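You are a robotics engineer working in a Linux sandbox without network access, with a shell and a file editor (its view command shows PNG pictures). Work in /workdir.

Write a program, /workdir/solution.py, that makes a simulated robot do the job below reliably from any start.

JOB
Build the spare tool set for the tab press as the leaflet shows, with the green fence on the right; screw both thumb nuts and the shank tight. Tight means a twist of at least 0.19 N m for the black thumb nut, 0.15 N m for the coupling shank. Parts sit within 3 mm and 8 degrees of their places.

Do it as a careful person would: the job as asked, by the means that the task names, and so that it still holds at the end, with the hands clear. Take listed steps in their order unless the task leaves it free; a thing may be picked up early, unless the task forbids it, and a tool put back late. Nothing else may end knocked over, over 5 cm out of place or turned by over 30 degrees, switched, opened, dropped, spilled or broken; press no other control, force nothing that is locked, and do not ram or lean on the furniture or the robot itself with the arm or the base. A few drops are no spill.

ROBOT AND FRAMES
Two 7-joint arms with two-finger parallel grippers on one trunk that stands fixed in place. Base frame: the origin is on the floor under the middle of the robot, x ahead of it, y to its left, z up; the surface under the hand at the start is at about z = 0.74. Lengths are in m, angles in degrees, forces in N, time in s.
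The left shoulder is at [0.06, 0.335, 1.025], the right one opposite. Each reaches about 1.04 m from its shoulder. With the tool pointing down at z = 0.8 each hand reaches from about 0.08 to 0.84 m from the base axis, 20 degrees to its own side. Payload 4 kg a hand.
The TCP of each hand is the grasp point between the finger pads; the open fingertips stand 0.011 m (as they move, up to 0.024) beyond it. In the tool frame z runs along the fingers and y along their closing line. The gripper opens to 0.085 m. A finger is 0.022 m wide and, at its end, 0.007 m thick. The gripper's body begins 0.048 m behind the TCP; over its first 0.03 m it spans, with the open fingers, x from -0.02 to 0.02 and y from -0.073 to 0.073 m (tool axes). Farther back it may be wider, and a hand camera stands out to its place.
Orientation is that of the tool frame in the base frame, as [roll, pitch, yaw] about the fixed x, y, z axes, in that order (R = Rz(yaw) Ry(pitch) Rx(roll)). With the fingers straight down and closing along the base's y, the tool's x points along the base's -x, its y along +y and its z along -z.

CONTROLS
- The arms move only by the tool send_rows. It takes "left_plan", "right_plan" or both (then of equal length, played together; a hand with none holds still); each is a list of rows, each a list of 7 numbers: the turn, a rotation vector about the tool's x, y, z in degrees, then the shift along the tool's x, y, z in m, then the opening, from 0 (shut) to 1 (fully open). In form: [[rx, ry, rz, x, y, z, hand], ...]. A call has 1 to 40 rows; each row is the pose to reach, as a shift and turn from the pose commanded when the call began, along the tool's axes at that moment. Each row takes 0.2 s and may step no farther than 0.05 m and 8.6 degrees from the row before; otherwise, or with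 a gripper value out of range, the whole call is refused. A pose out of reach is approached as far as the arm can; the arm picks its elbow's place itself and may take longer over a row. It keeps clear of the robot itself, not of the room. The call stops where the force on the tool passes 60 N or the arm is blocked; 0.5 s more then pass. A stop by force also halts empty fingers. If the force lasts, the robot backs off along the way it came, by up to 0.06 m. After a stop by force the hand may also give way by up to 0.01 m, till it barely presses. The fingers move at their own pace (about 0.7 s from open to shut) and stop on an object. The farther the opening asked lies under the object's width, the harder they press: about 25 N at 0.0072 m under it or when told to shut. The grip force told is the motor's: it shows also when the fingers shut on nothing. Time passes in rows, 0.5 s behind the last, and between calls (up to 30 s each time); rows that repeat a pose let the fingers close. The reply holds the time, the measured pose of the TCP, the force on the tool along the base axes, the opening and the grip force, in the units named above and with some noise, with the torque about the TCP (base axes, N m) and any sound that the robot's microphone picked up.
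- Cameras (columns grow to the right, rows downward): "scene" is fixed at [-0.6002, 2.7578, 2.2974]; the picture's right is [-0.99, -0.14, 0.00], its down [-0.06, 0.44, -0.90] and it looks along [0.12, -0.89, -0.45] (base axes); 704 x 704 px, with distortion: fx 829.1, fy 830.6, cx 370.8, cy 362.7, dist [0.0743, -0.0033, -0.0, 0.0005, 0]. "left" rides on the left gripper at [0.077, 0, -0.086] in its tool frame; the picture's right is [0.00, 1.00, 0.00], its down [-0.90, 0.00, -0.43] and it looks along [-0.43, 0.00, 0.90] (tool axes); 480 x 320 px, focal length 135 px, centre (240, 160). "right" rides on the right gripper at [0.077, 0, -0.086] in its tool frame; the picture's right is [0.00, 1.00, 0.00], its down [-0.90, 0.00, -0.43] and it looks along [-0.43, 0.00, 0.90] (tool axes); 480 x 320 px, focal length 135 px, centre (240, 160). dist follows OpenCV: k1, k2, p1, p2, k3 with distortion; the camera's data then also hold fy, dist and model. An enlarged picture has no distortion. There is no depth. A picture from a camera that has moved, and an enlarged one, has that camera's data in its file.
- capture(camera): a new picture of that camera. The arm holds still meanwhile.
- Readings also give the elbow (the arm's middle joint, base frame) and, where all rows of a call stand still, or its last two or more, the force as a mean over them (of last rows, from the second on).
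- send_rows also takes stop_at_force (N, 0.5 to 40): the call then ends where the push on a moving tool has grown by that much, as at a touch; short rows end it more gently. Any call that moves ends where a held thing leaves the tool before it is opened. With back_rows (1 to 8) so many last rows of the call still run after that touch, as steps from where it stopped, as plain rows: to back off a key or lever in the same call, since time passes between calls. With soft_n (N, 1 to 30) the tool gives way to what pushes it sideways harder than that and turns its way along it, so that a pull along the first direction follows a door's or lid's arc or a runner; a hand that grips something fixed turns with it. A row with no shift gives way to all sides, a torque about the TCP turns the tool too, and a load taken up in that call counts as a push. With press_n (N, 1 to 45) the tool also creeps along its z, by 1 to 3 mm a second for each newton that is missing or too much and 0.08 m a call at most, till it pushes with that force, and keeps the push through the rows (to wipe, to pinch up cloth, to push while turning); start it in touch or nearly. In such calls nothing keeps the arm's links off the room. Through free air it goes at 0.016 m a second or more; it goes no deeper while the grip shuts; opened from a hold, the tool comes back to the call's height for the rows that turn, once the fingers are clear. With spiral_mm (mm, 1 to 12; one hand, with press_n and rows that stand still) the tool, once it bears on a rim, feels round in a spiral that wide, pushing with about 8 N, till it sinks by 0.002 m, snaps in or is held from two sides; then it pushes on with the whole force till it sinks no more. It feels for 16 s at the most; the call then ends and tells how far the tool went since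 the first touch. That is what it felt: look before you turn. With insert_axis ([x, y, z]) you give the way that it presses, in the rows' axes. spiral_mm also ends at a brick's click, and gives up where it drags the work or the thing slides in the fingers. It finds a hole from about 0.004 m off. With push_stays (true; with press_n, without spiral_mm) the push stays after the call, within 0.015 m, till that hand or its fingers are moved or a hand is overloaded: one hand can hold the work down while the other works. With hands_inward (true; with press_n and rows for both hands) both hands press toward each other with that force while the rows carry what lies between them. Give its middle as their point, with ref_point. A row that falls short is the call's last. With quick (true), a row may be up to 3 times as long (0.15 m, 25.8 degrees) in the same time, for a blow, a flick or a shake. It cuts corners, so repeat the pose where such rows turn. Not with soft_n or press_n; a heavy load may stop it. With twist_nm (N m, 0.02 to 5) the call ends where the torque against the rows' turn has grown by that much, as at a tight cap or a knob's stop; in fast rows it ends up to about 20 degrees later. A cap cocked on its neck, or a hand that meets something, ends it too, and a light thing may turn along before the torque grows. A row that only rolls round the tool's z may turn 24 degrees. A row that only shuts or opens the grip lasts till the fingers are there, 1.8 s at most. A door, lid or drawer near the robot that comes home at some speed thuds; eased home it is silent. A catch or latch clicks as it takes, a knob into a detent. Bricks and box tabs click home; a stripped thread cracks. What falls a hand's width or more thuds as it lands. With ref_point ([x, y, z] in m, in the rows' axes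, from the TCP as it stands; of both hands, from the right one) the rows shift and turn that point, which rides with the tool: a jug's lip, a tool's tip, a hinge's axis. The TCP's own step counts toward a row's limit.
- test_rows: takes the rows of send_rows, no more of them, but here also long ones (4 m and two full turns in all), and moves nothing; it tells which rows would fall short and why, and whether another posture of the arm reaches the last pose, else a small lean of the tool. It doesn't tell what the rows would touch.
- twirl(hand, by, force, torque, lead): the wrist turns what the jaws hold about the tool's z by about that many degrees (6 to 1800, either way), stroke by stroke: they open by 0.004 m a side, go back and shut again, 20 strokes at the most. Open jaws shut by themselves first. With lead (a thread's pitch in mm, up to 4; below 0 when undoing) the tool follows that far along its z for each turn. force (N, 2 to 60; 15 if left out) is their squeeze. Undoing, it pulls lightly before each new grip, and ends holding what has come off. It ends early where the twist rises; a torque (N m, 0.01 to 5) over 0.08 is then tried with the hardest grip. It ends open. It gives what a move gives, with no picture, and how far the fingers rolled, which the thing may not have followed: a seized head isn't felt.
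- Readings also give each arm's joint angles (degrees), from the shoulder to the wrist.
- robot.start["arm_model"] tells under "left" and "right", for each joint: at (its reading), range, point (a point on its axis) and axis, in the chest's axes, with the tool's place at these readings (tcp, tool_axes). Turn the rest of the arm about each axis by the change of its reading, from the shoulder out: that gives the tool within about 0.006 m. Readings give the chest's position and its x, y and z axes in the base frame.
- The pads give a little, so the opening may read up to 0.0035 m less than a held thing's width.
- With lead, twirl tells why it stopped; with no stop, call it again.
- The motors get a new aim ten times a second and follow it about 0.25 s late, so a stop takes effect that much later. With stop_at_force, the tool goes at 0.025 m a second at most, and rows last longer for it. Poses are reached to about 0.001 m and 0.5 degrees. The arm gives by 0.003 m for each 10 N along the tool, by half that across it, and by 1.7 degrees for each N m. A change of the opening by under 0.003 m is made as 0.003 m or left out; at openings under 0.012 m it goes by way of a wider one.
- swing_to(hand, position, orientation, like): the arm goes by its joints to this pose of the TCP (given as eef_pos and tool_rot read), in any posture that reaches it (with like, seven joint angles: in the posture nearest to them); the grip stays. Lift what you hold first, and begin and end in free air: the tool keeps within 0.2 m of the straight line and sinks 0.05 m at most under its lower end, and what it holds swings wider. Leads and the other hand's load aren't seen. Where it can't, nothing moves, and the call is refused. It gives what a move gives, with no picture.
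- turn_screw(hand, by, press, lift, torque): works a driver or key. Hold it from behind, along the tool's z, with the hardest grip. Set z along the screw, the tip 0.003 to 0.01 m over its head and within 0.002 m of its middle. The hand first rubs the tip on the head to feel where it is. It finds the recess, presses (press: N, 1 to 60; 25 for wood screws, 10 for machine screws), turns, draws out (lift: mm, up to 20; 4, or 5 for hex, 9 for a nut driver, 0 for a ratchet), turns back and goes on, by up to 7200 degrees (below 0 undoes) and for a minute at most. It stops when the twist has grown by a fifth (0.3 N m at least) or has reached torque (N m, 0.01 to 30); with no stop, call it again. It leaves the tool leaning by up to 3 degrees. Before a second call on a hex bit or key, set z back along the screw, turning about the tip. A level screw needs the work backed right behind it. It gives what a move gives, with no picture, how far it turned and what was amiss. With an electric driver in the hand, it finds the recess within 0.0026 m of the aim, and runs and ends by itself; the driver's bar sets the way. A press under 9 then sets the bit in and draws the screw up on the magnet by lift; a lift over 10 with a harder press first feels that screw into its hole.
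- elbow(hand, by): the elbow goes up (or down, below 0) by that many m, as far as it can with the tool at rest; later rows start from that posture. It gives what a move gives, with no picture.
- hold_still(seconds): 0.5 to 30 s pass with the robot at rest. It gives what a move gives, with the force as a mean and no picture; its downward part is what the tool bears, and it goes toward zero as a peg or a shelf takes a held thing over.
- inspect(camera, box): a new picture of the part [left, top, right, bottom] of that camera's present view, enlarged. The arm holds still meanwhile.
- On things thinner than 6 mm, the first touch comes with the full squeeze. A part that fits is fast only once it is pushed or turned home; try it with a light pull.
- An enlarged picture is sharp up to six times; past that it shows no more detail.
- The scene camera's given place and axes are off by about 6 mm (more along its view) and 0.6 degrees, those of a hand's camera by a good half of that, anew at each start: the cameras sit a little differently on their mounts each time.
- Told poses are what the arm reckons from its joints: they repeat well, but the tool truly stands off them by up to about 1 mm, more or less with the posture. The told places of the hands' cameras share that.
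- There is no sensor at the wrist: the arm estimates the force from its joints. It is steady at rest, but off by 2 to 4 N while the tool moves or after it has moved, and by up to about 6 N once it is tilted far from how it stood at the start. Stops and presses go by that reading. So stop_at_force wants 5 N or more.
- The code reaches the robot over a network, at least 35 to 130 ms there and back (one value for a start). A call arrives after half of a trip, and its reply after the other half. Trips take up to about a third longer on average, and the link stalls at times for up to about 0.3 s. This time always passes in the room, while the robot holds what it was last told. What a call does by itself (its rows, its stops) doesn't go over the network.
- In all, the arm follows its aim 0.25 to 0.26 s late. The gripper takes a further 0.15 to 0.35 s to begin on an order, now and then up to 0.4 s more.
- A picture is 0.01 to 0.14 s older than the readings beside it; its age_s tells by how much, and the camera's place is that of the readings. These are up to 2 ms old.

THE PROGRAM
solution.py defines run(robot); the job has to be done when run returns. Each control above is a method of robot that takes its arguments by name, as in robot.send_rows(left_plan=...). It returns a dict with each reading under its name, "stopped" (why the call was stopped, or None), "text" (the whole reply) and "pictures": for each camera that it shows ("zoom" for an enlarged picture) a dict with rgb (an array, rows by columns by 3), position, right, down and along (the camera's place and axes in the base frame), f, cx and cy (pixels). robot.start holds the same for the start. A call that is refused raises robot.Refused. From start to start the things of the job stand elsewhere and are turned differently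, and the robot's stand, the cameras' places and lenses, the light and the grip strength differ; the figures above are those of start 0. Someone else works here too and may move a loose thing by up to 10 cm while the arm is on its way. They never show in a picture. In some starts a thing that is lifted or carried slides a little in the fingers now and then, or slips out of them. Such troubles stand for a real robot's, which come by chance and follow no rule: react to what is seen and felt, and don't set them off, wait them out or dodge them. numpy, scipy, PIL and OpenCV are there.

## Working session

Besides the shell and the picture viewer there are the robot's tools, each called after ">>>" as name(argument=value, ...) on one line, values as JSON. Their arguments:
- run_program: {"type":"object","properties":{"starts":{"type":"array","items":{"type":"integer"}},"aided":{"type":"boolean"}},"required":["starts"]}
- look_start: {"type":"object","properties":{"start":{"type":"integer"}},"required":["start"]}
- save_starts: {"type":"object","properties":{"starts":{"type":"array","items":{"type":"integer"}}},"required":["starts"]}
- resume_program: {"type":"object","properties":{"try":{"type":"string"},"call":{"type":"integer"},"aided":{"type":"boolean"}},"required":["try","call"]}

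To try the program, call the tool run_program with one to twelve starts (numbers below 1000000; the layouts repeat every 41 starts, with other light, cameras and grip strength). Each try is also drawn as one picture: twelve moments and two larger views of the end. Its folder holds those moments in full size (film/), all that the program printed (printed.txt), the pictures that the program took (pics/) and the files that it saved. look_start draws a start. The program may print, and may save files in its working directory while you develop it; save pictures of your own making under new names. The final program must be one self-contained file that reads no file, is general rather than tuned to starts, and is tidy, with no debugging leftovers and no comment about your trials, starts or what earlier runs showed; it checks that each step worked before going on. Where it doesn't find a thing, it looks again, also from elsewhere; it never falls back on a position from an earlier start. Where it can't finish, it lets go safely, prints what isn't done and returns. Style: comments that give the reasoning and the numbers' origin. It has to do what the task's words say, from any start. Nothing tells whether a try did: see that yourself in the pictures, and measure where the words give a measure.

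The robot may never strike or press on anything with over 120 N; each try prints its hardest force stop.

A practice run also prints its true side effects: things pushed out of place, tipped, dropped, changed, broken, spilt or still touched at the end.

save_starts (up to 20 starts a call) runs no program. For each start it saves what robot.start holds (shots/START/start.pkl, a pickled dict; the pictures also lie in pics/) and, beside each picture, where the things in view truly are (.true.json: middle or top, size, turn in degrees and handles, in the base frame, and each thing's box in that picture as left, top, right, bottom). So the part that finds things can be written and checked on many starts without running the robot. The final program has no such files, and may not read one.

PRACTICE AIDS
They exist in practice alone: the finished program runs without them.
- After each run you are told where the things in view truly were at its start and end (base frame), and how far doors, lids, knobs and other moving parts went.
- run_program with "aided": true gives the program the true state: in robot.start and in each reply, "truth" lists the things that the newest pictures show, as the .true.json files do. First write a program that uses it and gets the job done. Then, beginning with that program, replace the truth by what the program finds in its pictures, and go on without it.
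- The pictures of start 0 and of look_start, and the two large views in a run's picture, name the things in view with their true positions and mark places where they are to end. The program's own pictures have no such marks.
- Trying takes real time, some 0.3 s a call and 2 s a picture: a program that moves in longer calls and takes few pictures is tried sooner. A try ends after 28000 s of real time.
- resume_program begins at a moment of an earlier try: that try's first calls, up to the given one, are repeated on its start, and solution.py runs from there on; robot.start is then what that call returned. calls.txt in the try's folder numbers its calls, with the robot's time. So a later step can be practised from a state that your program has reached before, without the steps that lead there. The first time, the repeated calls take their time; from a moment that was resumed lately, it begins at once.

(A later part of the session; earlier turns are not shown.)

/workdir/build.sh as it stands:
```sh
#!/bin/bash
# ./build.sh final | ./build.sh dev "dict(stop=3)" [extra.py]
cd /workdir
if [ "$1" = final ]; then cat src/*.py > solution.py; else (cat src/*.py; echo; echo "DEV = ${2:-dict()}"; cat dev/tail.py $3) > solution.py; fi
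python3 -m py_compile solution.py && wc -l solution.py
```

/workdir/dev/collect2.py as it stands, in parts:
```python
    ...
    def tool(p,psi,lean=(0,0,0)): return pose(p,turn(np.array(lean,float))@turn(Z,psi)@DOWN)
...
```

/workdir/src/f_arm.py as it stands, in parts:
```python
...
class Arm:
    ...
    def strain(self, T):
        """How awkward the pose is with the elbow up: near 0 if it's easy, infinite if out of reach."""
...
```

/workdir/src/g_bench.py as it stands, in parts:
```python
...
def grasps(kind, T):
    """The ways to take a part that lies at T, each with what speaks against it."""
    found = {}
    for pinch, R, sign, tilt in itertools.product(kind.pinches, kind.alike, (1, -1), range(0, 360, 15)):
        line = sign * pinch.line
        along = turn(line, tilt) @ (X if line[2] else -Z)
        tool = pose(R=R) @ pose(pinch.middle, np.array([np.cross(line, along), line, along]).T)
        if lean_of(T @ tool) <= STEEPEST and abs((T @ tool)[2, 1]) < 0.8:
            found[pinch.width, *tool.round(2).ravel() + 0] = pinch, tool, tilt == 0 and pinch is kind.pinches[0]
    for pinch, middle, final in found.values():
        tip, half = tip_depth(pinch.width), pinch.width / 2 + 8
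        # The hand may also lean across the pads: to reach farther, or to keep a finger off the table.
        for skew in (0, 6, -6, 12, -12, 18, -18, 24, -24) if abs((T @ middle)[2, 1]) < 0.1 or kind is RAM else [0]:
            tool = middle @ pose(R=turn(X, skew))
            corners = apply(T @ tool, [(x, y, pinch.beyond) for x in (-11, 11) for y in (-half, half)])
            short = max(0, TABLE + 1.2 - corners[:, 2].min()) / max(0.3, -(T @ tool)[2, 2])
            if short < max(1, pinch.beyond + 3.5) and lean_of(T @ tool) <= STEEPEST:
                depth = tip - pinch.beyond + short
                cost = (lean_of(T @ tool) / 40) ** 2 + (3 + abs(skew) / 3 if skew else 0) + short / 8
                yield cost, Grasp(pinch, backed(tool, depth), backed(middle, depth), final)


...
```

```bash
cd /workdir; cat src/h_job.py dev/tail.py dev/off.py dev/t9.py dev/mont.py
```

```text
# ---------------------------------------------------------------------------------------------
# The job
# ---------------------------------------------------------------------------------------------

class Lost(Trouble):
    """A thing isn't where it was thought to be."""


def around(shape, T, margin):
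    """The corners of a box round the shape."""
    points = shape.points()
    return apply(T, list(itertools.product(*zip(points.min(0) - margin, points.max(0) + margin))))


class Job:
    def __init__(self, robot):
        self.arms = [Arm(robot, "left", 1), Arm(robot, "right", -1)]
        self.base = None
        self.built = []                          # the steps that are done
        self.loose = []                          # the parts that lie about
        self.clutter = None

    def assembly(self):
        return [(BASE.shape, self.base)] + [(step.kind.shape, self.base @ step.place) for step in self.built]

    def things(self, but=None):
        return self.assembly() + [(part.kind.shape, part.T) for part in self.loose if part is not but]

    def use(self, arm):
        for other in self.arms:
            if other is not arm:
                other.park()

    # ---- Looking ----

    def survey(self):
        """Looks the bench over with both hands, and finds the base and the parts that are still needed."""
        views = []
        for arm in sorted(self.arms, key=lambda arm: arm.parked):
            self.use(arm)
            for x, y in [(x, 310) for x in (370, 500, 630, 730)] + [(x, 100) for x in (730, 630, 500, 370)]:
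                # The camera is on the far side and 300 mm up; the box is what the fingers leave free.
                camera = pose((x, y * arm.side, TABLE + 300), turn(Y, -8) @ turn(Z, 180) @ DOWN)
                arm.travel(camera @ pose(-MOUNT[:3, 3]))
                views.append(arm.look(box=(120, 8, 360, 168)))
        if self.base is None:
            merit, self.base = max(search(BASE, views, BASE.rests), key=lambda found: found[0], default=(0, None))
            for arm in sorted(self.arms, key=lambda arm: arm.parked):
                self.calibrate(arm)
        self.take_stock(views)

    def calibrate(self, arm):
        """The told mounts are a few mm off; pictures of the base from all round give the true one."""
        self.use(arm)
        away = (self.base[:3, 3] - arm.shoulder) * (1, 1, 0)
        frame = pose(self.base[:3, 3] - unit(away) * max(0, norm(away) - 600), turn(Z, heading(away)))
        views = []
        for place, lean, roll in (((-60, 0, 190), (0, 0, 0), 180), ((30, 0, 140), (0, 0, 0), 100),
                                  ((0, -30, 150), (0, -18, 0), 45), ((0, 50, 150), (-20, 0, 0), 150),
                                  ((0, -50, 150), (20, 0, 0), 220), ((0, 0, 140), (0, 0, 0), 300)):
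            arm.travel(arm.raised(frame @ pose(place, turn(lean) @ turn(Z, roll) @ DOWN)))
            views.append(arm.look(apply(self.base, list(itertools.product((-92, 92), (-67, 67), (0, 15))))))
        self.base, share = calibrate(BASE.shape, self.base, views)
        if share < 0.45:
            raise Trouble("the base isn't seen well enough")

    def take_stock(self, views):
        needed = collections.Counter(step.kind for step in STEPS[len(self.built):])
        found = []
        for kind, count in needed.items():
            these = search(kind, views, kind.rests[:1], self.assembly())
            if sum(merit > 0.35 for merit, _ in these) < count:
                these += search(kind, views, kind.rests[1:], self.assembly())
            found += [(merit, Part(kind, T)) for merit, T in these if merit > 0.12]
        self.loose = []
        for _, part in sorted(found, key=lambda f: -f[0]):
            taken = any(other.kind.shape.holds(apply(inv(other.T), part.T[:3, 3]), 1)
                        or part.kind.shape.holds(apply(inv(part.T), other.T[:3, 3]), 1) for other in self.loose)
            if needed[part.kind] and not taken:
                needed[part.kind] -= 1
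                self.loose.append(part)
        self.clutter = clutter_map(views, self.things())

    def see_held(self, arm, kind, guesses, others=()):
        """Measures how the part sits in the hand."""
        view = arm.look(around(kind.shape, arm.pose @ guesses[0], 8))
        axes = view.tool[:3, :3]

        def best(starts, spread, reaches):
            return max((fit(kind.shape, view.tool @ G, [view], spread, reaches, others, axes) for G in starts),
                       key=lambda result: result[1])

        # One picture tells depth poorly, so the part is taken not to have slid unless that fits worse.
        T, share = best(guesses, (2, 0.6, 0.4, 0.4, 1.5, 1), (2.5, 2, 1.5, 1, 0.7, 0.5, 0.5))
        slides = [pose((0, 0, z)) @ pose(G[:3, 3], turn(Y, a) @ G[:3, :3])
                  for G in guesses for z in (0, 5) for a in (0, -12, 12)]
        slid, better = best(slides, (8, 0.8, 8, 2, 20, 2), (5, 4, 3, 2, 1.5, 1, 0.7, 0.5, 0.5))
        if better > share + 0.08:
            T, share = slid, better
        if share < 0.3:
            raise Lost(f"the {kind.name} isn't seen in the hand")
        arm.load = kind.shape, inv(view.tool) @ T

    def see_base(self, arm, near, others=()):
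        """Measures the base with the same camera, in the same posture, as the part that is to go on it."""
        points = apply(self.base, (near[:3, 3] * (1, 1, 0) + list(itertools.product((-60, 60), (-60, 60), (15, 50))))
                       .clip((-90, -65, 0), (90, 65, 90)))
        view = arm.look(points)
        T, share = fit(BASE.shape, self.base, [view], (5, 5, 0.5, 0.05, 0.05, 3), (3, 2, 1.5, 1, 0.7, 0.5, 0.5),
                       self.assembly()[1:] + list(others))
        if share < 0.35:
            raise Lost("the base isn't where it was")
        self.base = T
        return view

    # ---- Planning ----

    def plan(self, step):
        """Gives the part, the arm, the grasp, the opening, and the part's pose on the mat if it has to
        be put down on the way: to turn it up, to bring it into reach, or to change hands."""
        parts = [part for part in self.loose if part.kind is step.kind]
        if not parts:
            raise Lost(f"no {step.kind.name} is found")
        set_room = Room(self.assembly(), self.clutter * 0)
        options, ways = [], {}
        for part in parts:
            ways[part] = ways_to_take(self.arms, part, Room(self.things(part), self.clutter))
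            for cost, arm, grasp, opening in [way for way in ways[part] if way[2].final][:12]:
                more, goal = way_to_build(arm, grasp, step, self.base, set_room)
                options.append((cost + more + 0.5 * arm.parked, part, arm, grasp, opening, goal, False))
        if min((option[0] for option in options), default=np.inf) > 7:
            for part in parts:
                options += self.detours(part, ways[part], step, set_room)
        best = min(options, key=lambda option: option[0], default=[np.inf])
        if best[0] == np.inf:
            raise Trouble(f"no way is found to take the {step.kind.name}")
        return best[1:]

    def detours(self, part, ways, step, set_room):
        kind, options = part.kind, []
        room, spots = Room(self.things(part), self.clutter), free_spots(kind, self.things(part), self.clutter)
        builds = {}
        for cost, grasp in grasps(kind, kind.rests[0] if kind is not SHANK else kind.rests[1]):
            if grasp.final and cost < 1:
                builds[len(builds)] = grasp, [way_to_build(arm, grasp, step, self.base, set_room)[0]
                                              for arm in self.arms]

        @functools.lru_cache(None)
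        def onward(spot, rest):
            T = spots[spot] @ kind.rests[rest]
            if uprightness(kind, T) > 1:
                return 10 + uprightness(kind, T) / 10
            return min(arm.strain(T @ grasp.tool) + cost for grasp, costs in builds.values()
                       for arm, cost in zip(self.arms, costs))

        seen = collections.Counter()
        for cost, arm, grasp, opening in ways:
            key = arm, grasp.pinch.width, *np.round((part.T @ grasp.settled)[2, :3], 1) + 0
            seen[key] += 1
            if seen[key] > 1 or cost > ways[0][0] + 6:
                continue
            holds = {(rest, *np.round((T @ pose(R=R) @ grasp.settled)[2], 1) + 0): T @ pose(R=R) @ grasp.settled
                     for rest, T in enumerate(kind.rests) for R in kind.alike}
            for (rest, *_), hold in holds.items():
                if lean_of(hold) <= STEEPEST and abs(hold[2, 1]) < 0.2:
                    for spot in range(len(spots)):
                        T = spots[spot] @ hold
                        more = max(arm.strain(T), arm.strain(backed(T, 30))) + (lean_of(T) / 40) ** 2
                        if more < np.inf:
                            options.append((cost + more + 3 + onward(spot, rest) + spot % 14 / 10,
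                                            part, arm, grasp, opening, T, True))
        best = []
        for cost, *rest in sorted(options, key=lambda option: option[0]):
            if best and cost > min(b[0] for b in best):
                break
            best.append((cost + room.cost(rest[4], rest[3]), *rest))
        return best

    # ---- Handling ----

    def pick(self, part, arm, grasp, opening):
        kind = part.kind
        self.use(arm)
        arm.opening = opening
        arm.travel(arm.raised(backed(part.T @ grasp.tool, 30)))
        view = arm.look(around(kind.shape, part.T, 12))
        T, share = fit(kind.shape, part.T, [view], kind.spread, (6, 4, 3, 2, 1.5, 1, 0.7, 0.5), self.things(part))
        if share < 0.35:
            raise Lost(f"the {kind.name} isn't where it was")
        part.T = T
        goal = T @ grasp.tool
        arm.move(backed(goal, 30))
        went, stopped = arm.feel(30 * goal[:3, 2], 8, [32])
        if went < 27:
            arm.move(backed(goal, 30))
            raise Lost(f"the fingers met something on their way to the {kind.name}")
        guesses = [inv(arm.pose) @ T]
        guesses[0][1, 3] = inv(grasp.settled)[1, 3] if distance(grasp.tool, grasp.settled)[1] < 1 else guesses[0][1, 3]
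        if distance(grasp.tool, grasp.settled)[1] > 1:
            guesses.insert(0, inv(grasp.settled))
        arm.grip(0)
        arm.load = kind.shape, guesses[0]
        if not -4.5 < arm.width - grasp.pinch.width < 6:
            raise Lost(f"the fingers shut on {arm.width:.0f} mm, not on the {kind.name}")
        self.loose.remove(part)
        arm.feel(25 * Z, 25)
        return guesses

    def let_go(self, arm, opening):
        arm.grip(opening)
        arm.load = None
        arm.feel(-25 * arm.aim[:3, 2], 15)

    def put_down(self, arm, kind, goal, grasp, opening, guesses):
        arm.travel(shifted(goal, 25 * Z))
        self.see_held(arm, kind, guesses)
        T = goal @ inv(grasp.settled)
        T = kind.nearest(T, arm.pose @ arm.load[1])
        arm.move(shifted(T @ inv(arm.load[1]), 10 * Z))
        went, stopped = arm.feel(-16 * Z, 6, [10, 14])
        self.loose.append(Part(kind, T))
        self.let_go(arm, opening)

    def build_in(self, arm, step, goal, grasp, guesses):
        kind = step.kind
        arm.travel(shifted(goal, (step.drop + 12) * Z))
        self.see_held(arm, kind, guesses)
        held = arm.pose @ arm.load[1]
        self.see_base(arm, step.place, [(kind.shape, held)])
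        goal = kind.nearest(self.base @ step.place, held) @ inv(arm.load[1])
        above = shifted(goal, (step.drop + 2.5) * Z)
        for _ in range(3):
            arm.move(above @ inv(arm.pose) @ arm.aim)
            off = distance(arm.pose, above)
            if norm((arm.pose - above)[:2, 3]) < 0.3 and off[1] < 0.4:
                break
        way = step.drop + 2.5
        went, stopped = arm.feel(-(way + 3) * Z, 8, [2.5, way, way + 3])
        if kind in (NUT, SHANK):
            self.screw(arm, step)
        elif went < way - 1.5:
            arm.play([arm.aim] * 2, press_n=10, spiral_mm=4)
            went, stopped = arm.feel((goal[2, 3] - 3 - arm.pose[2, 3]) * Z, 10, [0])
            if arm.pose[2, 3] > goal[2, 3] + 1.5:
                raise Trouble(f"the {kind.name} doesn't go down")
        self.let_go(arm, grasp.pinch.width + 3.6)
        arm.move(shifted(arm.aim, 30 * Z))
        view = arm.look(around(kind.shape, self.base @ step.place, 15))
        T, share = fit(kind.shape, kind.nearest(self.base @ step.place, held), [view], (3, 3, 1, 2, 2, 3),
                       (2, 1.5, 1, 0.7, 0.5), self.assembly())
        self.checked = inv(self.base @ step.place) @ kind.nearest(T, self.base @ step.place), share
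        self.built.append(step)

    def screw(self, arm, step):
        for _ in range(4):
            arm.call("twirl", hand=arm.name, by=1800, torque=0.3, lead=1.5)
            arm.aim = arm.pose
            if arm.reply["stopped"]:
                break

    def do(self, step):
        for _ in range(6):
            try:
                part, arm, grasp, opening, goal, detour = self.plan(step)
                guesses = self.pick(part, arm, grasp, opening)
                if detour:
                    self.put_down(arm, part.kind, goal, grasp, opening, guesses)
                else:
                    return self.build_in(arm, step, goal, grasp, guesses)
            except Lost as trouble:
                print(trouble)
                for arm in self.arms:
                    if arm.load:
                        self.let_go(arm, OPEN)
                self.survey()
        raise Trouble("too many tries")


def run(robot):
    job = Job(robot)
    try:
        job.survey()
        for step in STEPS:
            job.do(step)
    except Trouble as trouble:
        print("Not done:", trouble)
    for arm in job.arms:
        arm.park()


# ======== development only ========
import pickle, time, traceback, os
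_L = open('log.txt', 'w'); _t0 = time.time(); _n = [0]; _job = [None]
np.set_printoptions(suppress=True, linewidth=200, precision=2)
def LOG(*a): print(*a, file=_L, flush=True)
def _p6(T): return np.r_[T[:3, 3], turn_of(T[:3, :3])].round(2)
_call = Arm.call
def call(self, control, **kw):
    t = time.time(); r = _call(self, control, **kw); n = self.name; _n[0] += 1; R = self.reply
    rows = kw.get(n + '_plan'); o = {k: v for k, v in kw.items() if k not in (n + '_plan', 'hand', 'position', 'orientation', 'like')}
    LOG(f"  #{_n[0]} t={R['time_s']} ({time.time()-t:.1f}s) {n[0]} {control if not rows else len(rows)} {o or ''} p={self.pose[:3,3]} att={self.attitude(self.pose).round(0)} w={self.width:.1f} F={R[n+'_wrist_force']} M={R[n+'_moment']} q={[round(x) for x in R[n+'_joint angles']]}", ('STOP ' + r[:160]) if r else '')
    extra = [l for l in R['text'].split('\n') if not l.startswith(('time_s', 'left_', 'right_', 'chest', 'stopped in', 'truth')) and 'joints allow' not in l]
    if extra: LOG('     |', ' | '.join(extra)[:600])
    return r
Arm.call = call
_views = []
_look = Arm.look
def look(self, points=None, box=(0, 0, 480, 320)):
    insp = self.robot.inspect; keep = {}
    class R:
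        def inspect(s, **kw): keep['r'] = insp(**kw); return keep['r']
    robot, self.robot = self.robot, R()
    try: v = _look(self, points, box)
    finally: self.robot = robot
    _n[0] += 1; z = keep['r']['pictures']['zoom']; v.rgb = z['rgb']; v.n = _n[0]
    pickle.dump(dict(z, tcp=self.pose[:3, 3], w=self.width, hand=self.name, mount=self.mount.copy()), open(f'v{_n[0]:03d}.pkl', 'wb'))
    return v
Arm.look = look
def _draw(v, items, others=()):
    im = np.ascontiguousarray(v.rgb[:, :, ::-1]).copy()
    for shape, T in items:
        _, uv, n = v.outline(shape, T, others)
        if not len(uv): continue
        o, st = v.edges_near(uv, n, 3)
        for u, oo, s in zip(uv, o, st): cv2.circle(im, tuple((u * 16).astype(int)), 8, (0, 255, 0) if abs(oo) < 1.5 and s > 0.04 else (0, 0, 255), -1, cv2.LINE_AA, 4)
    return im
_fit = fit; _best = {}
def fit(shape, T, views, spread, reaches=(4, 3, 2, 1.5, 1, 0.7, 0.5, 0.5), others=(), axes=np.eye(3)):
    U, share = _fit(shape, T, views, spread, reaches, others, axes)
    if len(views) == 1 and reaches[-1] < 0.8:
        v = views[0]; key = (v.n, id(shape))
        if share > _best.get(key, -1):
            _best[key] = share; im = _draw(v, [(shape, U)], others); cv2.putText(im, f'{v.n} {share:.2f}', (3, 14), 0, 0.5, (0, 255, 255), 1); cv2.imwrite(f'f{v.n:03d}.jpg', im)
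            LOG(f'    fit v{v.n} {share:.2f} moved', np.r_[(U - T)[:3, 3] @ axes, turn_of(U[:3, :3] @ T[:3, :3].T) @ axes], 'spread', spread[2])
    return U, share
def _wrap(name, show):
    f = getattr(Job, name)
    def g(self, *a, **k):
        t = time.time(); _job[0] = self
        try: r = f(self, *a, **k)
        except Trouble as e: LOG(f'TROUBLE in {name}:', type(e).__name__, e); raise
        LOG(f'{name} [{time.time()-t:.0f}s]', show(self, a, r)); return r
    setattr(Job, name, g)
_wrap('calibrate', lambda s, a, r: f'{a[0].name} base {_p6(s.base)} mount {_p6(inv(MOUNT) @ a[0].mount)}')
_wrap('take_stock', lambda s, a, r: '\n' + '\n'.join(f'   {p.kind.name} {p.T[:3,3].round(0)} yaw {heading(p.T[:3,0]):.0f} up {uprightness(p.kind, p.T):.0f}' for p in s.loose))
_wrap('plan', lambda s, a, r: f'=== {a[0].kind.name} {a[0].place[:3,3]}: from {r[0].T[:3,3].round(0)} {r[1].name} att {r[1].attitude(r[0].T @ r[2].tool).round(0)} skew {distance(r[2].tool, r[2].settled)[1]:.0f} open {r[3]:.0f} to {r[4][:3,3].round(0)} {r[1].attitude(r[4]).round(0)} detour={r[5]}')
_wrap('see_held', lambda s, a, r: f'{a[1].name} vs guess (tool axes) {(a[0].load[1] - a[2][0])[:3,3]} {turn_of(a[0].load[1][:3,:3] @ a[2][0][:3,:3].T)}')
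_wrap('see_base', lambda s, a, r: _p6(s.base))
_wrap('build_in', lambda s, a, r: f'RESULT {a[1].kind.name} {_p6(s.checked[0])} {s.checked[1]:.2f}')
def _state():
    j = _job[0]; kinds = [k for k in globals().values() if isinstance(k, Kind)]
    return dict(base=j.base, built=len(j.built), loose=[(p.kind.name, p.T) for p in j.loose], clutter=j.clutter, mounts=[a.mount for a in j.arms], aims=[a.aim for a in j.arms], parked=[a.parked for a in j.arms], openings=[a.opening for a in j.arms], n=_n[0])
_do = Job.do
def do(self, step):
    _job[0] = self; pickle.dump(_state(), open(f'state{len(self.built):02d}.pk', 'wb')); LOG(f'STEP {len(self.built)} after call {_n[0]}')
    if len(self.built) >= DEV.get('stop', 99): raise Trouble('dev stop')
    return _do(self, step)
Job.do = do
_run = run
def run(robot):
    try: _run(robot)
    except Exception: LOG(traceback.format_exc()); print('CRASH', traceback.format_exc()[-300:])
    LOG(f'END real {time.time()-_t0:.0f}s built', len(_job[0].built) if _job[0] else None); print('built', len(_job[0].built) if _job[0] else None)
# offline helpers: execs the src files into this namespace
import glob,pickle,sys,time
for f in sorted(glob.glob('/workdir/src/*.py')): exec(compile(open(f).read(),f,'exec'))
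sys.path.insert(0,'/workdir/dev')
from mont import mont
np.set_printoptions(suppress=True,linewidth=180,precision=2)
def load_data(s,run='010'):
    d=pickle.load(open(f'/workdir/runs/{run}_start{s}/data.pkl','rb')); M={h:MOUNT.copy() for h in('left','right')}; V=[]
    for z in d['views']:
        v=View(z,np.array(z['tcp'])*1000,z['w']*1000,M[z['hand']]); v.tag=z['tag']; v.hand=z['hand']; v.rgb=z['rgb']; V.append(v)
    truth={(t['name'],tuple(t['centre'])):t for t in d['truth']+sum([z.get('truth') or [] for z in d['views']],[])}
    return V,list(truth.values()),M
def draw(v,items,sc=1,others=()):
    im=cv2.resize(np.ascontiguousarray(v.rgb[:,:,::-1]),None,fx=sc,fy=sc,interpolation=cv2.INTER_CUBIC)
    for shape,T in items:
        _,uv,n=v.outline(shape,T,others)
        if not len(uv): continue
        o,st=v.edges_near(uv,n,3)
        for u,oo,s in zip(uv,o,st): cv2.circle(im,tuple(((u+0.5)*sc*16-8).astype(int)),10,(0,255,0) if abs(oo)<1.2 and s>0.04 else (0,0,255),-1,cv2.LINE_AA,4)
    return im
def calibrated(s):
    V,truth,M=load_data(s); t=[t for t in truth if t['name']=='tool base'][0]; B0=pose([t['centre'][0]*1000,t['centre'][1]*1000,740],turn(Z,t['yaw'])); out={}
    for h in M: out[h]=calibrate(base_shape(),B0,[v for v in V if v.hand==h and v.tag=='calib'])
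    return V,truth,M,B0,out
def cached(s):
    V,truth,M=load_data(s); M0,B=pickle.load(open('/workdir/dev/calib.pk','rb'))[s]
    for h in M: M[h][:]=M0[h]
    return V,truth,B
from off import *
class Rb: start=pickle.load(open('/workdir/shots/0/start.pkl','rb'))
s=int(sys.argv[1]); V,truth,B=cached(s); V=[v for v in V if v.tag=='survey']
j=Job(Rb); j.base=B['left']; t=time.time(); j.take_stock(V); print(time.time()-t)
cv2.imwrite('/tmp/v.png',np.dstack([j.clutter*3,height_map(j.things())*5+(height_map(j.things())>0)*80,j.clutter*3]).clip(0,255).astype(np.uint8).transpose(1,0,2)[::-1,::-1])
for step in STEPS:
  for k in range(3):
    t=time.time()
    try: r=j.plan(step)
    except Trouble as e: print(e); j.built.append(step); break
    print(f'{time.time()-t:.1f}s {step.kind.name}: from {r[0].T[:3,3].round(0)} {r[1].name} att {r[1].attitude(r[0].T @ r[2].tool).round(0)} skew {distance(r[2].tool, r[2].settled)[1]:.0f} open {r[3]:.0f} to {r[4][:3,3].round(0)} {r[1].attitude(r[4]).round(0)} detour={r[5]}')
    if r[5]: r[0].T=r[4]@inv(r[2].settled)
    else: j.loose.remove(r[0]); j.built.append(step); break
import sys,pickle,cv2,numpy as np,glob
def mont(ims,nc,out='/tmp/v.png',sc=1.0):
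    H=max(i.shape[0] for i in ims);W=max(i.shape[1] for i in ims)
    ims=[np.pad(i,((0,H-i.shape[0]),(0,W-i.shape[1]),(0,0))) for i in ims]
    while len(ims)%nc: ims.append(np.zeros_like(ims[0]))
    m=np.vstack([np.hstack(ims[i:i+nc]) for i in range(0,len(ims),nc)])
    if sc!=1: m=cv2.resize(m,None,fx=sc,fy=sc,interpolation=cv2.INTER_AREA if sc<1 else cv2.INTER_CUBIC)
    cv2.imwrite(out,m)
def load(f):
    if f.endswith('.pkl'): return np.ascontiguousarray(pickle.load(open(f,'rb'))['rgb'][:,:,::-1])
    return cv2.imread(f)
if __name__=='__main__':
    nc=int(sys.argv[1]); sc=float(sys.argv[2]); ims=[]
    for f in sys.argv[3:]:
        im=load(f); cv2.putText(im,f.split('/')[-1][:-4],(3,14),0,0.5,(0,255,255),1); ims.append(im)
    mont(ims,nc,sc=sc)
```

```bash
cd /workdir; python3 - <<'E'
import re
p='src/g_bench.py'; s=open(p).read()
s=s.replace("""            found[pinch.width, *tool.round(2).ravel() + 0] = pinch, tool, tilt == 0 and pinch is kind.pinches[0]
""","""            key, final = (pinch.width, *tool.round(2).ravel() + 0), tilt == 0 and pinch is kind.pinches[0]
            if final or key not in found:
                found[key] = pinch, tool, final
""")
open(p,'w').write(s)
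p='src/h_job.py'; s=open(p).read()
s=s.replace("""            return min(arm.strain(T @ grasp.tool) + cost for grasp, costs in builds.values()
                       for arm, cost in zip(self.arms, costs))""","""            return min((arm.strain(T @ grasp.tool) + cost for grasp, costs in builds.values()
                        for arm, cost in zip(self.arms, costs)), default=np.inf)""")
open(p,'w').write(s)
E
cd dev; (python3 t9.py 0 > /tmp/t0.txt 2>&1 &  python3 t9.py 3 > /tmp/t3.txt 2>&1; wait); cat /tmp/t0.txt /tmp/t3.txt
```

```text
17.933505535125732
0.3s insulator: from [ 528. -203.  750.] right att [  0.  -0.   0. 286.] skew 0 open 18 to [601.  58. 792.] [  0.   0.  -0. 171.] detour=False
0.3s anvil: from [ 481. -117.  748.] right att [ -0.  -0.   0. 269.] skew 0 open 37 to [605.  78. 792.] [  0.   0.  -0. 261.] detour=False
0.1s anvil: from [ 646. -169.  748.] right att [ -0.  -0.   0. 114.] skew 0 open 37 to [598.  38. 792.] [  0.   0.  -0. 261.] detour=False
0.2s riser bar: from [656. 255. 746.] left att [  0.  -0.   0. 171.] skew 0 open 34 to [561. 123. 781.] [  0.   0.  -0. 171.] detour=False
0.1s riser bar: from [430. 116. 745.] left att [  0.  -0.   0. 121.] skew 0 open 34 to [542.   9. 781.] [  0.   0.  -0. 171.] detour=False
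0.1s bed: from [398. -24. 745.] left att [ 0.  0. -0. 99.] skew 0 open 72 to [552.  66. 789.] [  0.   0.  -0. 261.] detour=False
0.1s end stop: from [400. 207. 744.] left att [ -0.  -0.   0. 171.] skew 0 open 39 to [561. 123. 802.] [  0.   0.  -0. 171.] detour=False
0.1s side fence: from [546. 261. 744.] left att [  0.  -0.   0. 120.] skew 0 open 39 to [542.   9. 802.] [  0.   0.  -0. 171.] detour=False
0.2s slotted clamp: from [383. 113. 743.] left att [ 0.  0. -0. 90.] skew 0 open 33 to [561. 123. 810.] [  0.   0.  -0. 171.] detour=False
0.1s slotted clamp: from [456. 298. 744.] left att [ -0.  -0.   0. 161.] skew 0 open 33 to [542.   9. 810.] [  0.   0.  -0. 171.] detour=False
2.4s thumb nut: from [ 685. -115.  747.] right att [  0.  -0.   0. 180.] skew 0 open 39 to [546. 126. 819.] [  0.   0.  -0. 126.] detour=False
1.2s thumb nut: from [ 695. -210.  747.] right att [ -0.   0.   0. 180.] skew 0 open 39 to [527.  12. 819.] [  0.   0.  -0. 111.] detour=False
12.9s sleeve: from [ 424. -149.  763.] right att [ -0.  -0.   0. 231.] skew 0 open 34 to [430.  20. 787.] [  0.  -0.   0. 165.] detour=True
10.0s sleeve: from [430.  20. 762.] left att [ 0. -0.  0. 30.] skew 0 open 34 to [612. 121. 802.] [  0.   0.  -0. 186.] detour=False
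4.8s sleeve: from [559. -90. 762.] right att [ -0.   0.   0. 133.] skew 0 open 34 to [591.  -5. 802.] [  0.   0.  -0. 156.] detour=False
0.2s ram plate: from [714.  91. 760.] left att [  1.  -1.   0. 113.] skew 0 open 42 to [601.  58. 824.] [ 0.  0. -0. 81.] detour=False
1.4s shank: from [ 752. -138.  752.] right att [  4. -60.   0. 184.] skew 0 open 38 to [427.  30. 778.] [-29.  -8.   0. 285.] detour=True
3.5s shank: from [430.  20. 756.] left att [  0.  -0.   0. 195.] skew 0 open 38 to [601.  58. 849.] [ 0.  0. -0. 81.] detour=False
no way is found to take the guard
17.40400266647339
0.3s insulator: from [356. 117. 750.] left att [ -0.   0.   0. 212.] skew 0 open 18 to [561. 118. 793.] [ -0.  -0.   0. 174.] detour=False
0.3s anvil: from [ 688. -195.  748.] right att [ -0.  -0.   0. 258.] skew 0 open 37 to [563. 138. 793.] [ -0.  -0.   0. 264.] detour=False
0.1s anvil: from [ 638. -146.  748.] right att [ -0.  -0.   0. 233.] skew 0 open 37 to [559.  98. 793.] [ -0.  -0.   0. 264.] detour=False
0.2s riser bar: from [441. 245. 745.] left att [ -0.   0.   0. 180.] skew 0 open 34 to [518. 181. 782.] [ -0.  -0.   0. 174.] detour=False
0.1s riser bar: from [551. 272. 745.] left att [ -0.  -0.   0. 141.] skew 0 open 34 to [505.  65. 782.] [ -0.  -0.   0. 174.] detour=False
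0.1s bed: from [662. 128. 745.] left att [ -0.  -0.   0. 102.] skew 0 open 72 to [512. 123. 790.] [ -0.  -0.   0. 264.] detour=False
0.1s end stop: from [638. 308. 744.] left att [ -0.   0.   0. 236.] skew 0 open 39 to [518. 181. 802.] [ -0.  -0.   0. 174.] detour=False
0.1s side fence: from [492. 359. 744.] left att [  0.  -0.   0. 190.] skew 0 open 39 to [505.  65. 802.] [ -0.  -0.   0. 174.] detour=False
0.2s slotted clamp: from [767. 237. 743.] left att [-0.  0.  0. 98.] skew 0 open 26 to [518. 181. 811.] [ -0.  -0.   0. 174.] detour=False
0.3s slotted clamp: from [823. 192. 749.] left att [ -0. -12.   0. 269.] skew 12 open 14 to [370.  -0. 769.] [ 0. -0.  0. 60.] detour=True
0.4s slotted clamp: from [370.   0. 750.] left att [ -0.   0.   0. 240.] skew 0 open 21 to [370.   0. 769.] [ -0.   0.   0. 240.] detour=True
0.4s slotted clamp: from [370.  -0. 750.] left att [ -0.   0.   0. 240.] skew 0 open 21 to [370.   0. 769.] [ -0.   0.   0. 240.] detour=True
3.6s thumb nut: from [503. -72. 747.] right att [  0.  -0.   0. 180.] skew 0 open 39 to [502. 183. 819.] [ -0.  -0.   0. 129.] detour=False
1.8s thumb nut: from [431. -51. 747.] right att [ -0.  -0.   0. 240.] skew 0 open 39 to [490.  67. 819.] [ -0.  -0.   0. 144.] detour=False
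9.9s sleeve: from [416. 102. 763.] left att [ -0.   0.   0. 107.] skew 0 open 34 to [568. 181. 803.] [ -0.  -0.   0. 159.] detour=False
4.2s sleeve: from [632. -65. 763.] right att [ -0.   0.   0. 180.] skew 0 open 34 to [555.  54. 803.] [ -0.  -0.   0. 159.] detour=False
0.2s ram plate: from [681. -31. 764.] right att [ 7.  1. -0. 91.] skew 0 open 42 to [561. 118. 825.] [ -0.  -0.   0. 264.] detour=False
1.1s shank: from [ 773. -185.  752.] right att [ -3. -15.   0. 169.] skew 0 open 38 to [450. -41. 768.] [ 15.  -0.   0. 270.] detour=True
1.6s shank: from [450. -40. 752.] right att [-30.  -0.   0. 270.] skew 0 open 38 to [446. -55. 768.] [ 58. -16.   0. 255.] detour=True
3.2s shank: from [450. -40. 756.] right att [  0.  -0.   0. 165.] skew 0 open 38 to [561. 118. 850.] [ -0.  -0.   0. 264.] detour=False
0.6s guard: from [713. 279. 769.] left att [  0.   0.  -0. 265.] skew 0 open 18 to [539.  93. 849.] [-0. -0.  0. 84.] detour=False
```

View /workdir/start0/pics/000_scene.png

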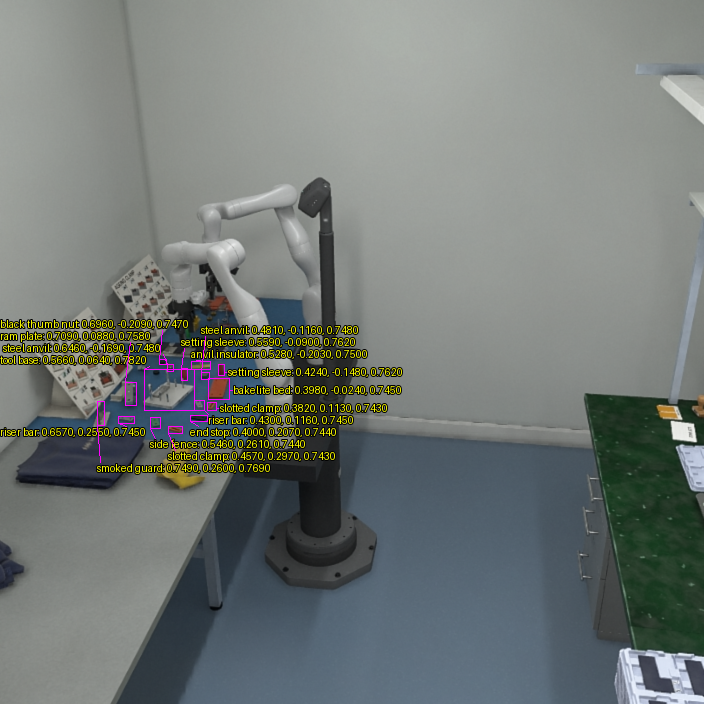

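```bash
cd /workdir; ./build.sh dev "dict(stop=3)"
```

```text
1320 solution.py
```

>>> run_program(starts=[0,3,5,7,9,12])

```text
start 0: the program ran to its end; ended at 233 s after 116 calls; force stops 0; side effects: tool anvil0 is still touched; picture: runs/012_start0/film.png
truly, at the start (base frame, m): tool base middle [0.566, 0.064, 0.782], turned -100.0 degrees; anvil insulator middle [0.528, -0.203, 0.75], turned -164.0 degrees; bakelite bed middle [0.398, -0.024, 0.745], turned -81.0 degrees; steel anvil middle [0.646, -0.169, 0.748], turned 113.0 degrees; riser bar middle [0.43, 0.116, 0.745], turned 31.0 degrees; end stop middle [0.4, 0.207, 0.744], turned -99.0 degrees; slotted clamp middle [0.382, 0.113, 0.743], turned 0.0 degrees; setting sleeve middle [0.559, -0.09, 0.762], turned -134.0 degrees; steel anvil middle [0.481, -0.116, 0.748], turned -92.0 degrees; riser bar middle [0.657, 0.255, 0.745], turned 81.0 degrees; side fence middle [0.546, 0.261, 0.744], turned -150.0 degrees; slotted clamp middle [0.457, 0.297, 0.743], turned -109.0 degrees; setting sleeve middle [0.424, -0.148, 0.762], turned -57.0 degrees; ram plate middle [0.709, 0.088, 0.758], turned -67.0 degrees; smoked guard middle [0.749, 0.26, 0.769], turned -75.0 degrees; black thumb nut middle [0.696, -0.209, 0.747], turned 86.0 degrees
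truly, at the end (base frame, m): tool base middle [0.566, 0.064, 0.782], turned -100.0 degrees; anvil insulator middle [0.602, 0.058, 0.766], turned 80.0 degrees; bakelite bed middle [0.398, -0.024, 0.745], turned -81.0 degrees; steel anvil middle [0.336, -0.522, 0.982], turned 160.0 degrees; riser bar middle [0.43, 0.116, 0.745], turned 31.0 degrees; end stop middle [0.4, 0.207, 0.744], turned -99.0 degrees; slotted clamp middle [0.382, 0.113, 0.743], turned 0.0 degrees; setting sleeve middle [0.559, -0.09, 0.762], turned -134.0 degrees; steel anvil middle [0.605, 0.078, 0.769], turned -100.0 degrees; riser bar middle [0.657, 0.255, 0.745], turned 81.0 degrees; side fence middle [0.546, 0.261, 0.744], turned -150.0 degrees; slotted clamp middle [0.457, 0.297, 0.743], turned -109.0 degrees; setting sleeve middle [0.424, -0.148, 0.762], turned -57.0 degrees; ram plate middle [0.709, 0.088, 0.758], turned -67.0 degrees; smoked guard middle [0.749, 0.26, 0.769], turned -75.0 degrees; black thumb nut middle [0.696, -0.209, 0.747], turned 86.0 degrees
Not done: the anvil doesn't go down
built 2

start 3: the program ran to its end; ended at 203 s after 115 calls; force stops 0; side effects: tool anvil0 is still touched; picture: runs/012_start3/film.png
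truly, at the start (base frame, m): tool base middle [0.525, 0.122, 0.782], turned -96.0 degrees; anvil insulator middle [0.356, 0.117, 0.75], turned 122.0 degrees; bakelite bed middle [0.662, 0.128, 0.745], turned -78.0 degrees; steel anvil middle [0.638, -0.146, 0.748], turned 53.0 degrees; riser bar middle [0.441, 0.245, 0.745], turned 90.0 degrees; end stop middle [0.639, 0.308, 0.744], turned -34.0 degrees; slotted clamp middle [0.693, -0.01, 0.744], turned 116.0 degrees; setting sleeve middle [0.416, 0.102, 0.762], turned -108.0 degrees; steel anvil middle [0.688, -0.195, 0.748], turned 79.0 degrees; riser bar middle [0.551, 0.272, 0.745], turned -130.0 degrees; side fence middle [0.491, 0.36, 0.744], turned -80.0 degrees; slotted clamp middle [0.767, 0.237, 0.743], turned -172.0 degrees; setting sleeve middle [0.631, -0.064, 0.762], turned 57.0 degrees; ram plate middle [0.686, -0.031, 0.764], turned 92.0 degrees; smoked guard middle [0.713, 0.279, 0.769], turned -95.0 degrees; black thumb nut middle [0.502, -0.071, 0.747], turned 137.0 degrees
truly, at the end (base frame, m): tool base middle [0.525, 0.122, 0.782], turned -96.0 degrees; anvil insulator middle [0.561, 0.118, 0.766], turned 84.0 degrees; bakelite bed middle [0.662, 0.128, 0.745], turned -78.0 degrees; steel anvil middle [0.33, -0.52, 0.974], turned -20.0 degrees; riser bar middle [0.441, 0.245, 0.745], turned 90.0 degrees; end stop middle [0.639, 0.308, 0.744], turned -34.0 degrees; slotted clamp middle [0.693, -0.01, 0.744], turned 116.0 degrees; setting sleeve middle [0.416, 0.102, 0.762], turned -108.0 degrees; steel anvil middle [0.563, 0.137, 0.769], turned 84.0 degrees; riser bar middle [0.551, 0.272, 0.745], turned -130.0 degrees; side fence middle [0.491, 0.36, 0.744], turned -80.0 degrees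; slotted clamp middle [0.767, 0.237, 0.743], turned -172.0 degrees; setting sleeve middle [0.631, -0.064, 0.762], turned 57.0 degrees; ram plate middle [0.686, -0.031, 0.764], turned 92.0 degrees; smoked guard middle [0.713, 0.279, 0.769], turned -95.0 degrees; black thumb nut middle [0.502, -0.071, 0.747], turned 137.0 degrees
Not done: the anvil doesn't go down
built 2

start 5: the program ran to its end; ended at 202 s after 116 calls; force stops 0; side effects: none; picture: runs/012_start5/film.png
truly, at the start (base frame, m): tool base middle [0.535, -0.045, 0.782], turned -90.0 degrees; anvil insulator middle [0.542, -0.262, 0.75], turned 3.0 degrees; bakelite bed middle [0.652, -0.087, 0.745], turned -95.0 degrees; steel anvil middle [0.547, -0.175, 0.748], turned 27.0 degrees; riser bar middle [0.444, 0.177, 0.745], turned -49.0 degrees; end stop middle [0.409, -0.038, 0.744], turned -135.0 degrees; slotted clamp middle [0.342, 0.152, 0.743], turned -42.0 degrees; setting sleeve middle [0.654, -0.236, 0.762], turned -33.0 degrees; steel anvil middle [0.482, -0.193, 0.748], turned 5.0 degrees; riser bar middle [0.57, 0.088, 0.745], turned -14.0 degrees; side fence middle [0.335, 0.008, 0.744], turned -8.0 degrees; slotted clamp middle [0.574, 0.186, 0.743], turned 94.0 degrees; setting sleeve middle [0.418, -0.135, 0.762], turned 107.0 degrees; ram plate middle [0.713, 0.015, 0.759], turned 49.0 degrees; smoked guard middle [0.742, 0.179, 0.769], turned -88.0 degrees; black thumb nut middle [0.304, -0.209, 0.747], turned -160.0 degrees
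truly, at the end (base frame, m): tool base middle [0.535, -0.045, 0.782], turned -90.0 degrees; anvil insulator middle [0.5, -0.314, 0.75], turned 10.0 degrees; bakelite bed middle [0.652, -0.087, 0.745], turned -95.0 degrees; steel anvil middle [0.571, -0.064, 0.764], turned 91.0 degrees; riser bar middle [0.444, 0.177, 0.745], turned -49.0 degrees; end stop middle [0.409, -0.038, 0.744], turned -135.0 degrees; slotted clamp middle [0.342, 0.152, 0.743], turned -42.0 degrees; setting sleeve middle [0.654, -0.236, 0.762], turned -33.0 degrees; steel anvil middle [0.571, -0.024, 0.764], turned 90.0 degrees; riser bar middle [0.57, 0.088, 0.745], turned -14.0 degrees; side fence middle [0.335, 0.008, 0.744], turned -8.0 degrees; slotted clamp middle [0.574, 0.186, 0.743], turned 94.0 degrees; setting sleeve middle [0.418, -0.135, 0.762], turned 107.0 degrees; ram plate middle [0.713, 0.015, 0.759], turned 49.0 degrees; smoked guard middle [0.742, 0.179, 0.769], turned -88.0 degrees; black thumb nut middle [0.304, -0.209, 0.747], turned -160.0 degrees
Not done: dev stop
built 3

start 7: the program ran to its end; ended at 319 s after 163 calls; force stops 0; side effects: none; picture: runs/012_start7/film.png
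truly, at the start (base frame, m): tool base middle [0.497, 0.113, 0.782], turned 33.0 degrees; anvil insulator middle [0.659, -0.073, 0.75], turned -146.0 degrees; bakelite bed middle [0.684, 0.092, 0.745], turned -113.0 degrees; steel anvil middle [0.453, -0.115, 0.748], turned -42.0 degrees; riser bar middle [0.616, 0.389, 0.745], turned 85.0 degrees; end stop middle [0.541, 0.271, 0.744], turned 37.0 degrees; slotted clamp middle [0.736, 0.24, 0.743], turned -84.0 degrees; setting sleeve middle [0.637, -0.189, 0.762], turned 21.0 degrees; steel anvil middle [0.543, -0.036, 0.748], turned 165.0 degrees; riser bar middle [0.403, 0.355, 0.745], turned 75.0 degrees; side fence middle [0.65, 0.295, 0.744], turned 73.0 degrees; slotted clamp middle [0.423, 0.268, 0.743], turned 15.0 degrees; setting sleeve middle [0.398, -0.021, 0.762], turned 20.0 degrees; ram plate middle [0.797, 0.121, 0.765], turned -88.0 degrees; smoked guard middle [0.725, 0.343, 0.769], turned -83.0 degrees; black thumb nut middle [0.8, 0.24, 0.747], turned -26.0 degrees
truly, at the end (base frame, m): tool base middle [0.497, 0.113, 0.782], turned 33.0 degrees; anvil insulator middle [0.477, 0.143, 0.766], turned -147.0 degrees; bakelite bed middle [0.684, 0.092, 0.745], turned -113.0 degrees; steel anvil middle [0.46, 0.132, 0.769], turned 33.0 degrees; riser bar middle [0.616, 0.389, 0.745], turned 85.0 degrees; end stop middle [0.541, 0.271, 0.744], turned 37.0 degrees; slotted clamp middle [0.736, 0.24, 0.743], turned -84.0 degrees; setting sleeve middle [0.637, -0.189, 0.762], turned 21.0 degrees; steel anvil middle [0.494, 0.153, 0.769], turned -148.0 degrees; riser bar middle [0.403, 0.355, 0.745], turned 75.0 degrees; side fence middle [0.65, 0.295, 0.744], turned 73.0 degrees; slotted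 clamp middle [0.423, 0.268, 0.743], turned 15.0 degrees; setting sleeve middle [0.398, -0.021, 0.762], turned 20.0 degrees; ram plate middle [0.797, 0.121, 0.765], turned -88.0 degrees; smoked guard middle [0.725, 0.343, 0.769], turned -83.0 degrees; black thumb nut middle [0.8, 0.24, 0.747], turned -26.0 degrees
the fingers shut on 0 mm, not on the anvil
Not done: dev stop
built 3

start 9: the program ran to its end; ended at 187 s after 98 calls; force stops 0; side effects: tool anvil0 is still touched; picture: runs/012_start9/film.png
truly, at the start (base frame, m): tool base middle [0.547, 0.053, 0.782], turned -87.0 degrees; anvil insulator middle [0.471, -0.188, 0.75], turned -31.0 degrees; bakelite bed middle [0.677, 0.073, 0.745], turned 82.0 degrees; steel anvil middle [0.434, 0.007, 0.748], turned 62.0 degrees; riser bar middle [0.467, 0.18, 0.745], turned 112.0 degrees; end stop middle [0.625, 0.327, 0.744], turned 91.0 degrees; slotted clamp middle [0.645, 0.196, 0.743], turned -38.0 degrees; setting sleeve middle [0.455, -0.248, 0.762], turned 156.0 degrees; steel anvil middle [0.473, -0.073, 0.748], turned 175.0 degrees; riser bar middle [0.549, 0.22, 0.745], turned 82.0 degrees; side fence middle [0.328, 0.125, 0.744], turned 89.0 degrees; slotted clamp middle [0.462, 0.301, 0.743], turned 52.0 degrees; setting sleeve middle [0.647, -0.056, 0.762], turned -69.0 degrees; ram plate middle [0.719, 0.02, 0.756], turned -93.0 degrees; smoked guard middle [0.745, 0.244, 0.769], turned -77.0 degrees; black thumb nut middle [0.574, -0.076, 0.747], turned -63.0 degrees
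truly, at the end (base frame, m): tool base middle [0.547, 0.053, 0.782], turned -87.0 degrees; anvil insulator middle [0.583, 0.056, 0.766], turned -87.0 degrees; bakelite bed middle [0.677, 0.073, 0.745], turned 82.0 degrees; steel anvil middle [0.329, 0.52, 0.975], turned -160.0 degrees; riser bar middle [0.467, 0.18, 0.745], turned 112.0 degrees; end stop middle [0.625, 0.327, 0.744], turned 91.0 degrees; slotted clamp middle [0.645, 0.196, 0.743], turned -38.0 degrees; setting sleeve middle [0.455, -0.248, 0.762], turned 156.0 degrees; steel anvil middle [0.473, -0.073, 0.748], turned 175.0 degrees; riser bar middle [0.549, 0.22, 0.745], turned 82.0 degrees; side fence middle [0.328, 0.125, 0.744], turned 89.0 degrees; slotted clamp middle [0.462, 0.301, 0.743], turned 52.0 degrees; setting sleeve middle [0.647, -0.056, 0.762], turned -69.0 degrees; ram plate middle [0.719, 0.02, 0.756], turned -93.0 degrees; smoked guard middle [0.745, 0.244, 0.769], turned -77.0 degrees; black thumb nut middle [0.574, -0.076, 0.747], turned -63.0 degrees
Not done: the anvil doesn't go down
built 1

start 12: the program ran to its end; ended at 224 s after 117 calls; force stops 0; side effects: tool anvil0 is still touched; picture: runs/012_start12/film.png
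truly, at the start (base frame, m): tool base middle [0.535, -0.045, 0.782], turned -90.0 degrees; anvil insulator middle [0.552, -0.208, 0.75], turned -96.0 degrees; bakelite bed middle [0.663, -0.062, 0.745], turned 84.0 degrees; steel anvil middle [0.326, 0.044, 0.748], turned -22.0 degrees; riser bar middle [0.722, 0.222, 0.745], turned 11.0 degrees; end stop middle [0.569, 0.099, 0.744], turned 59.0 degrees; slotted clamp middle [0.53, 0.182, 0.743], turned -17.0 degrees; setting sleeve middle [0.353, -0.083, 0.762], turned 151.0 degrees; steel anvil middle [0.683, -0.262, 0.748], turned 54.0 degrees; riser bar middle [0.406, 0.096, 0.745], turned 37.0 degrees; side fence middle [0.473, 0.106, 0.744], turned -38.0 degrees; slotted clamp middle [0.402, 0.004, 0.743], turned 63.0 degrees; setting sleeve middle [0.76, -0.234, 0.762], turned -20.0 degrees; ram plate middle [0.589, -0.331, 0.758], turned 9.0 degrees; smoked guard middle [0.708, 0.104, 0.769], turned -68.0 degrees; black thumb nut middle [0.734, -0.178, 0.747], turned -82.0 degrees
truly, at the end (base frame, m): tool base middle [0.535, -0.045, 0.782], turned -90.0 degrees; anvil insulator middle [0.572, -0.044, 0.766], turned -90.0 degrees; bakelite bed middle [0.663, -0.062, 0.745], turned 84.0 degrees; steel anvil middle [0.329, -0.52, 0.98], turned -20.0 degrees; riser bar middle [0.722, 0.222, 0.745], turned 11.0 degrees; end stop middle [0.569, 0.099, 0.744], turned 59.0 degrees; slotted clamp middle [0.53, 0.182, 0.743], turned -17.0 degrees; setting sleeve middle [0.353, -0.083, 0.762], turned 151.0 degrees; steel anvil middle [0.571, -0.024, 0.769], turned 90.0 degrees; riser bar middle [0.406, 0.096, 0.745], turned 37.0 degrees; side fence middle [0.473, 0.106, 0.744], turned -38.0 degrees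; slotted clamp middle [0.402, 0.004, 0.743], turned 63.0 degrees; ram plate middle [0.589, -0.331, 0.758], turned 9.0 degrees; smoked guard middle [0.708, 0.104, 0.769], turned -68.0 degrees; black thumb nut middle [0.462, -0.23, 0.747], turned 83.0 degrees; coupling shank middle [0.405, -0.095, 0.752], turned -147.0 degrees
Not done: the anvil doesn't go down
built 2
```

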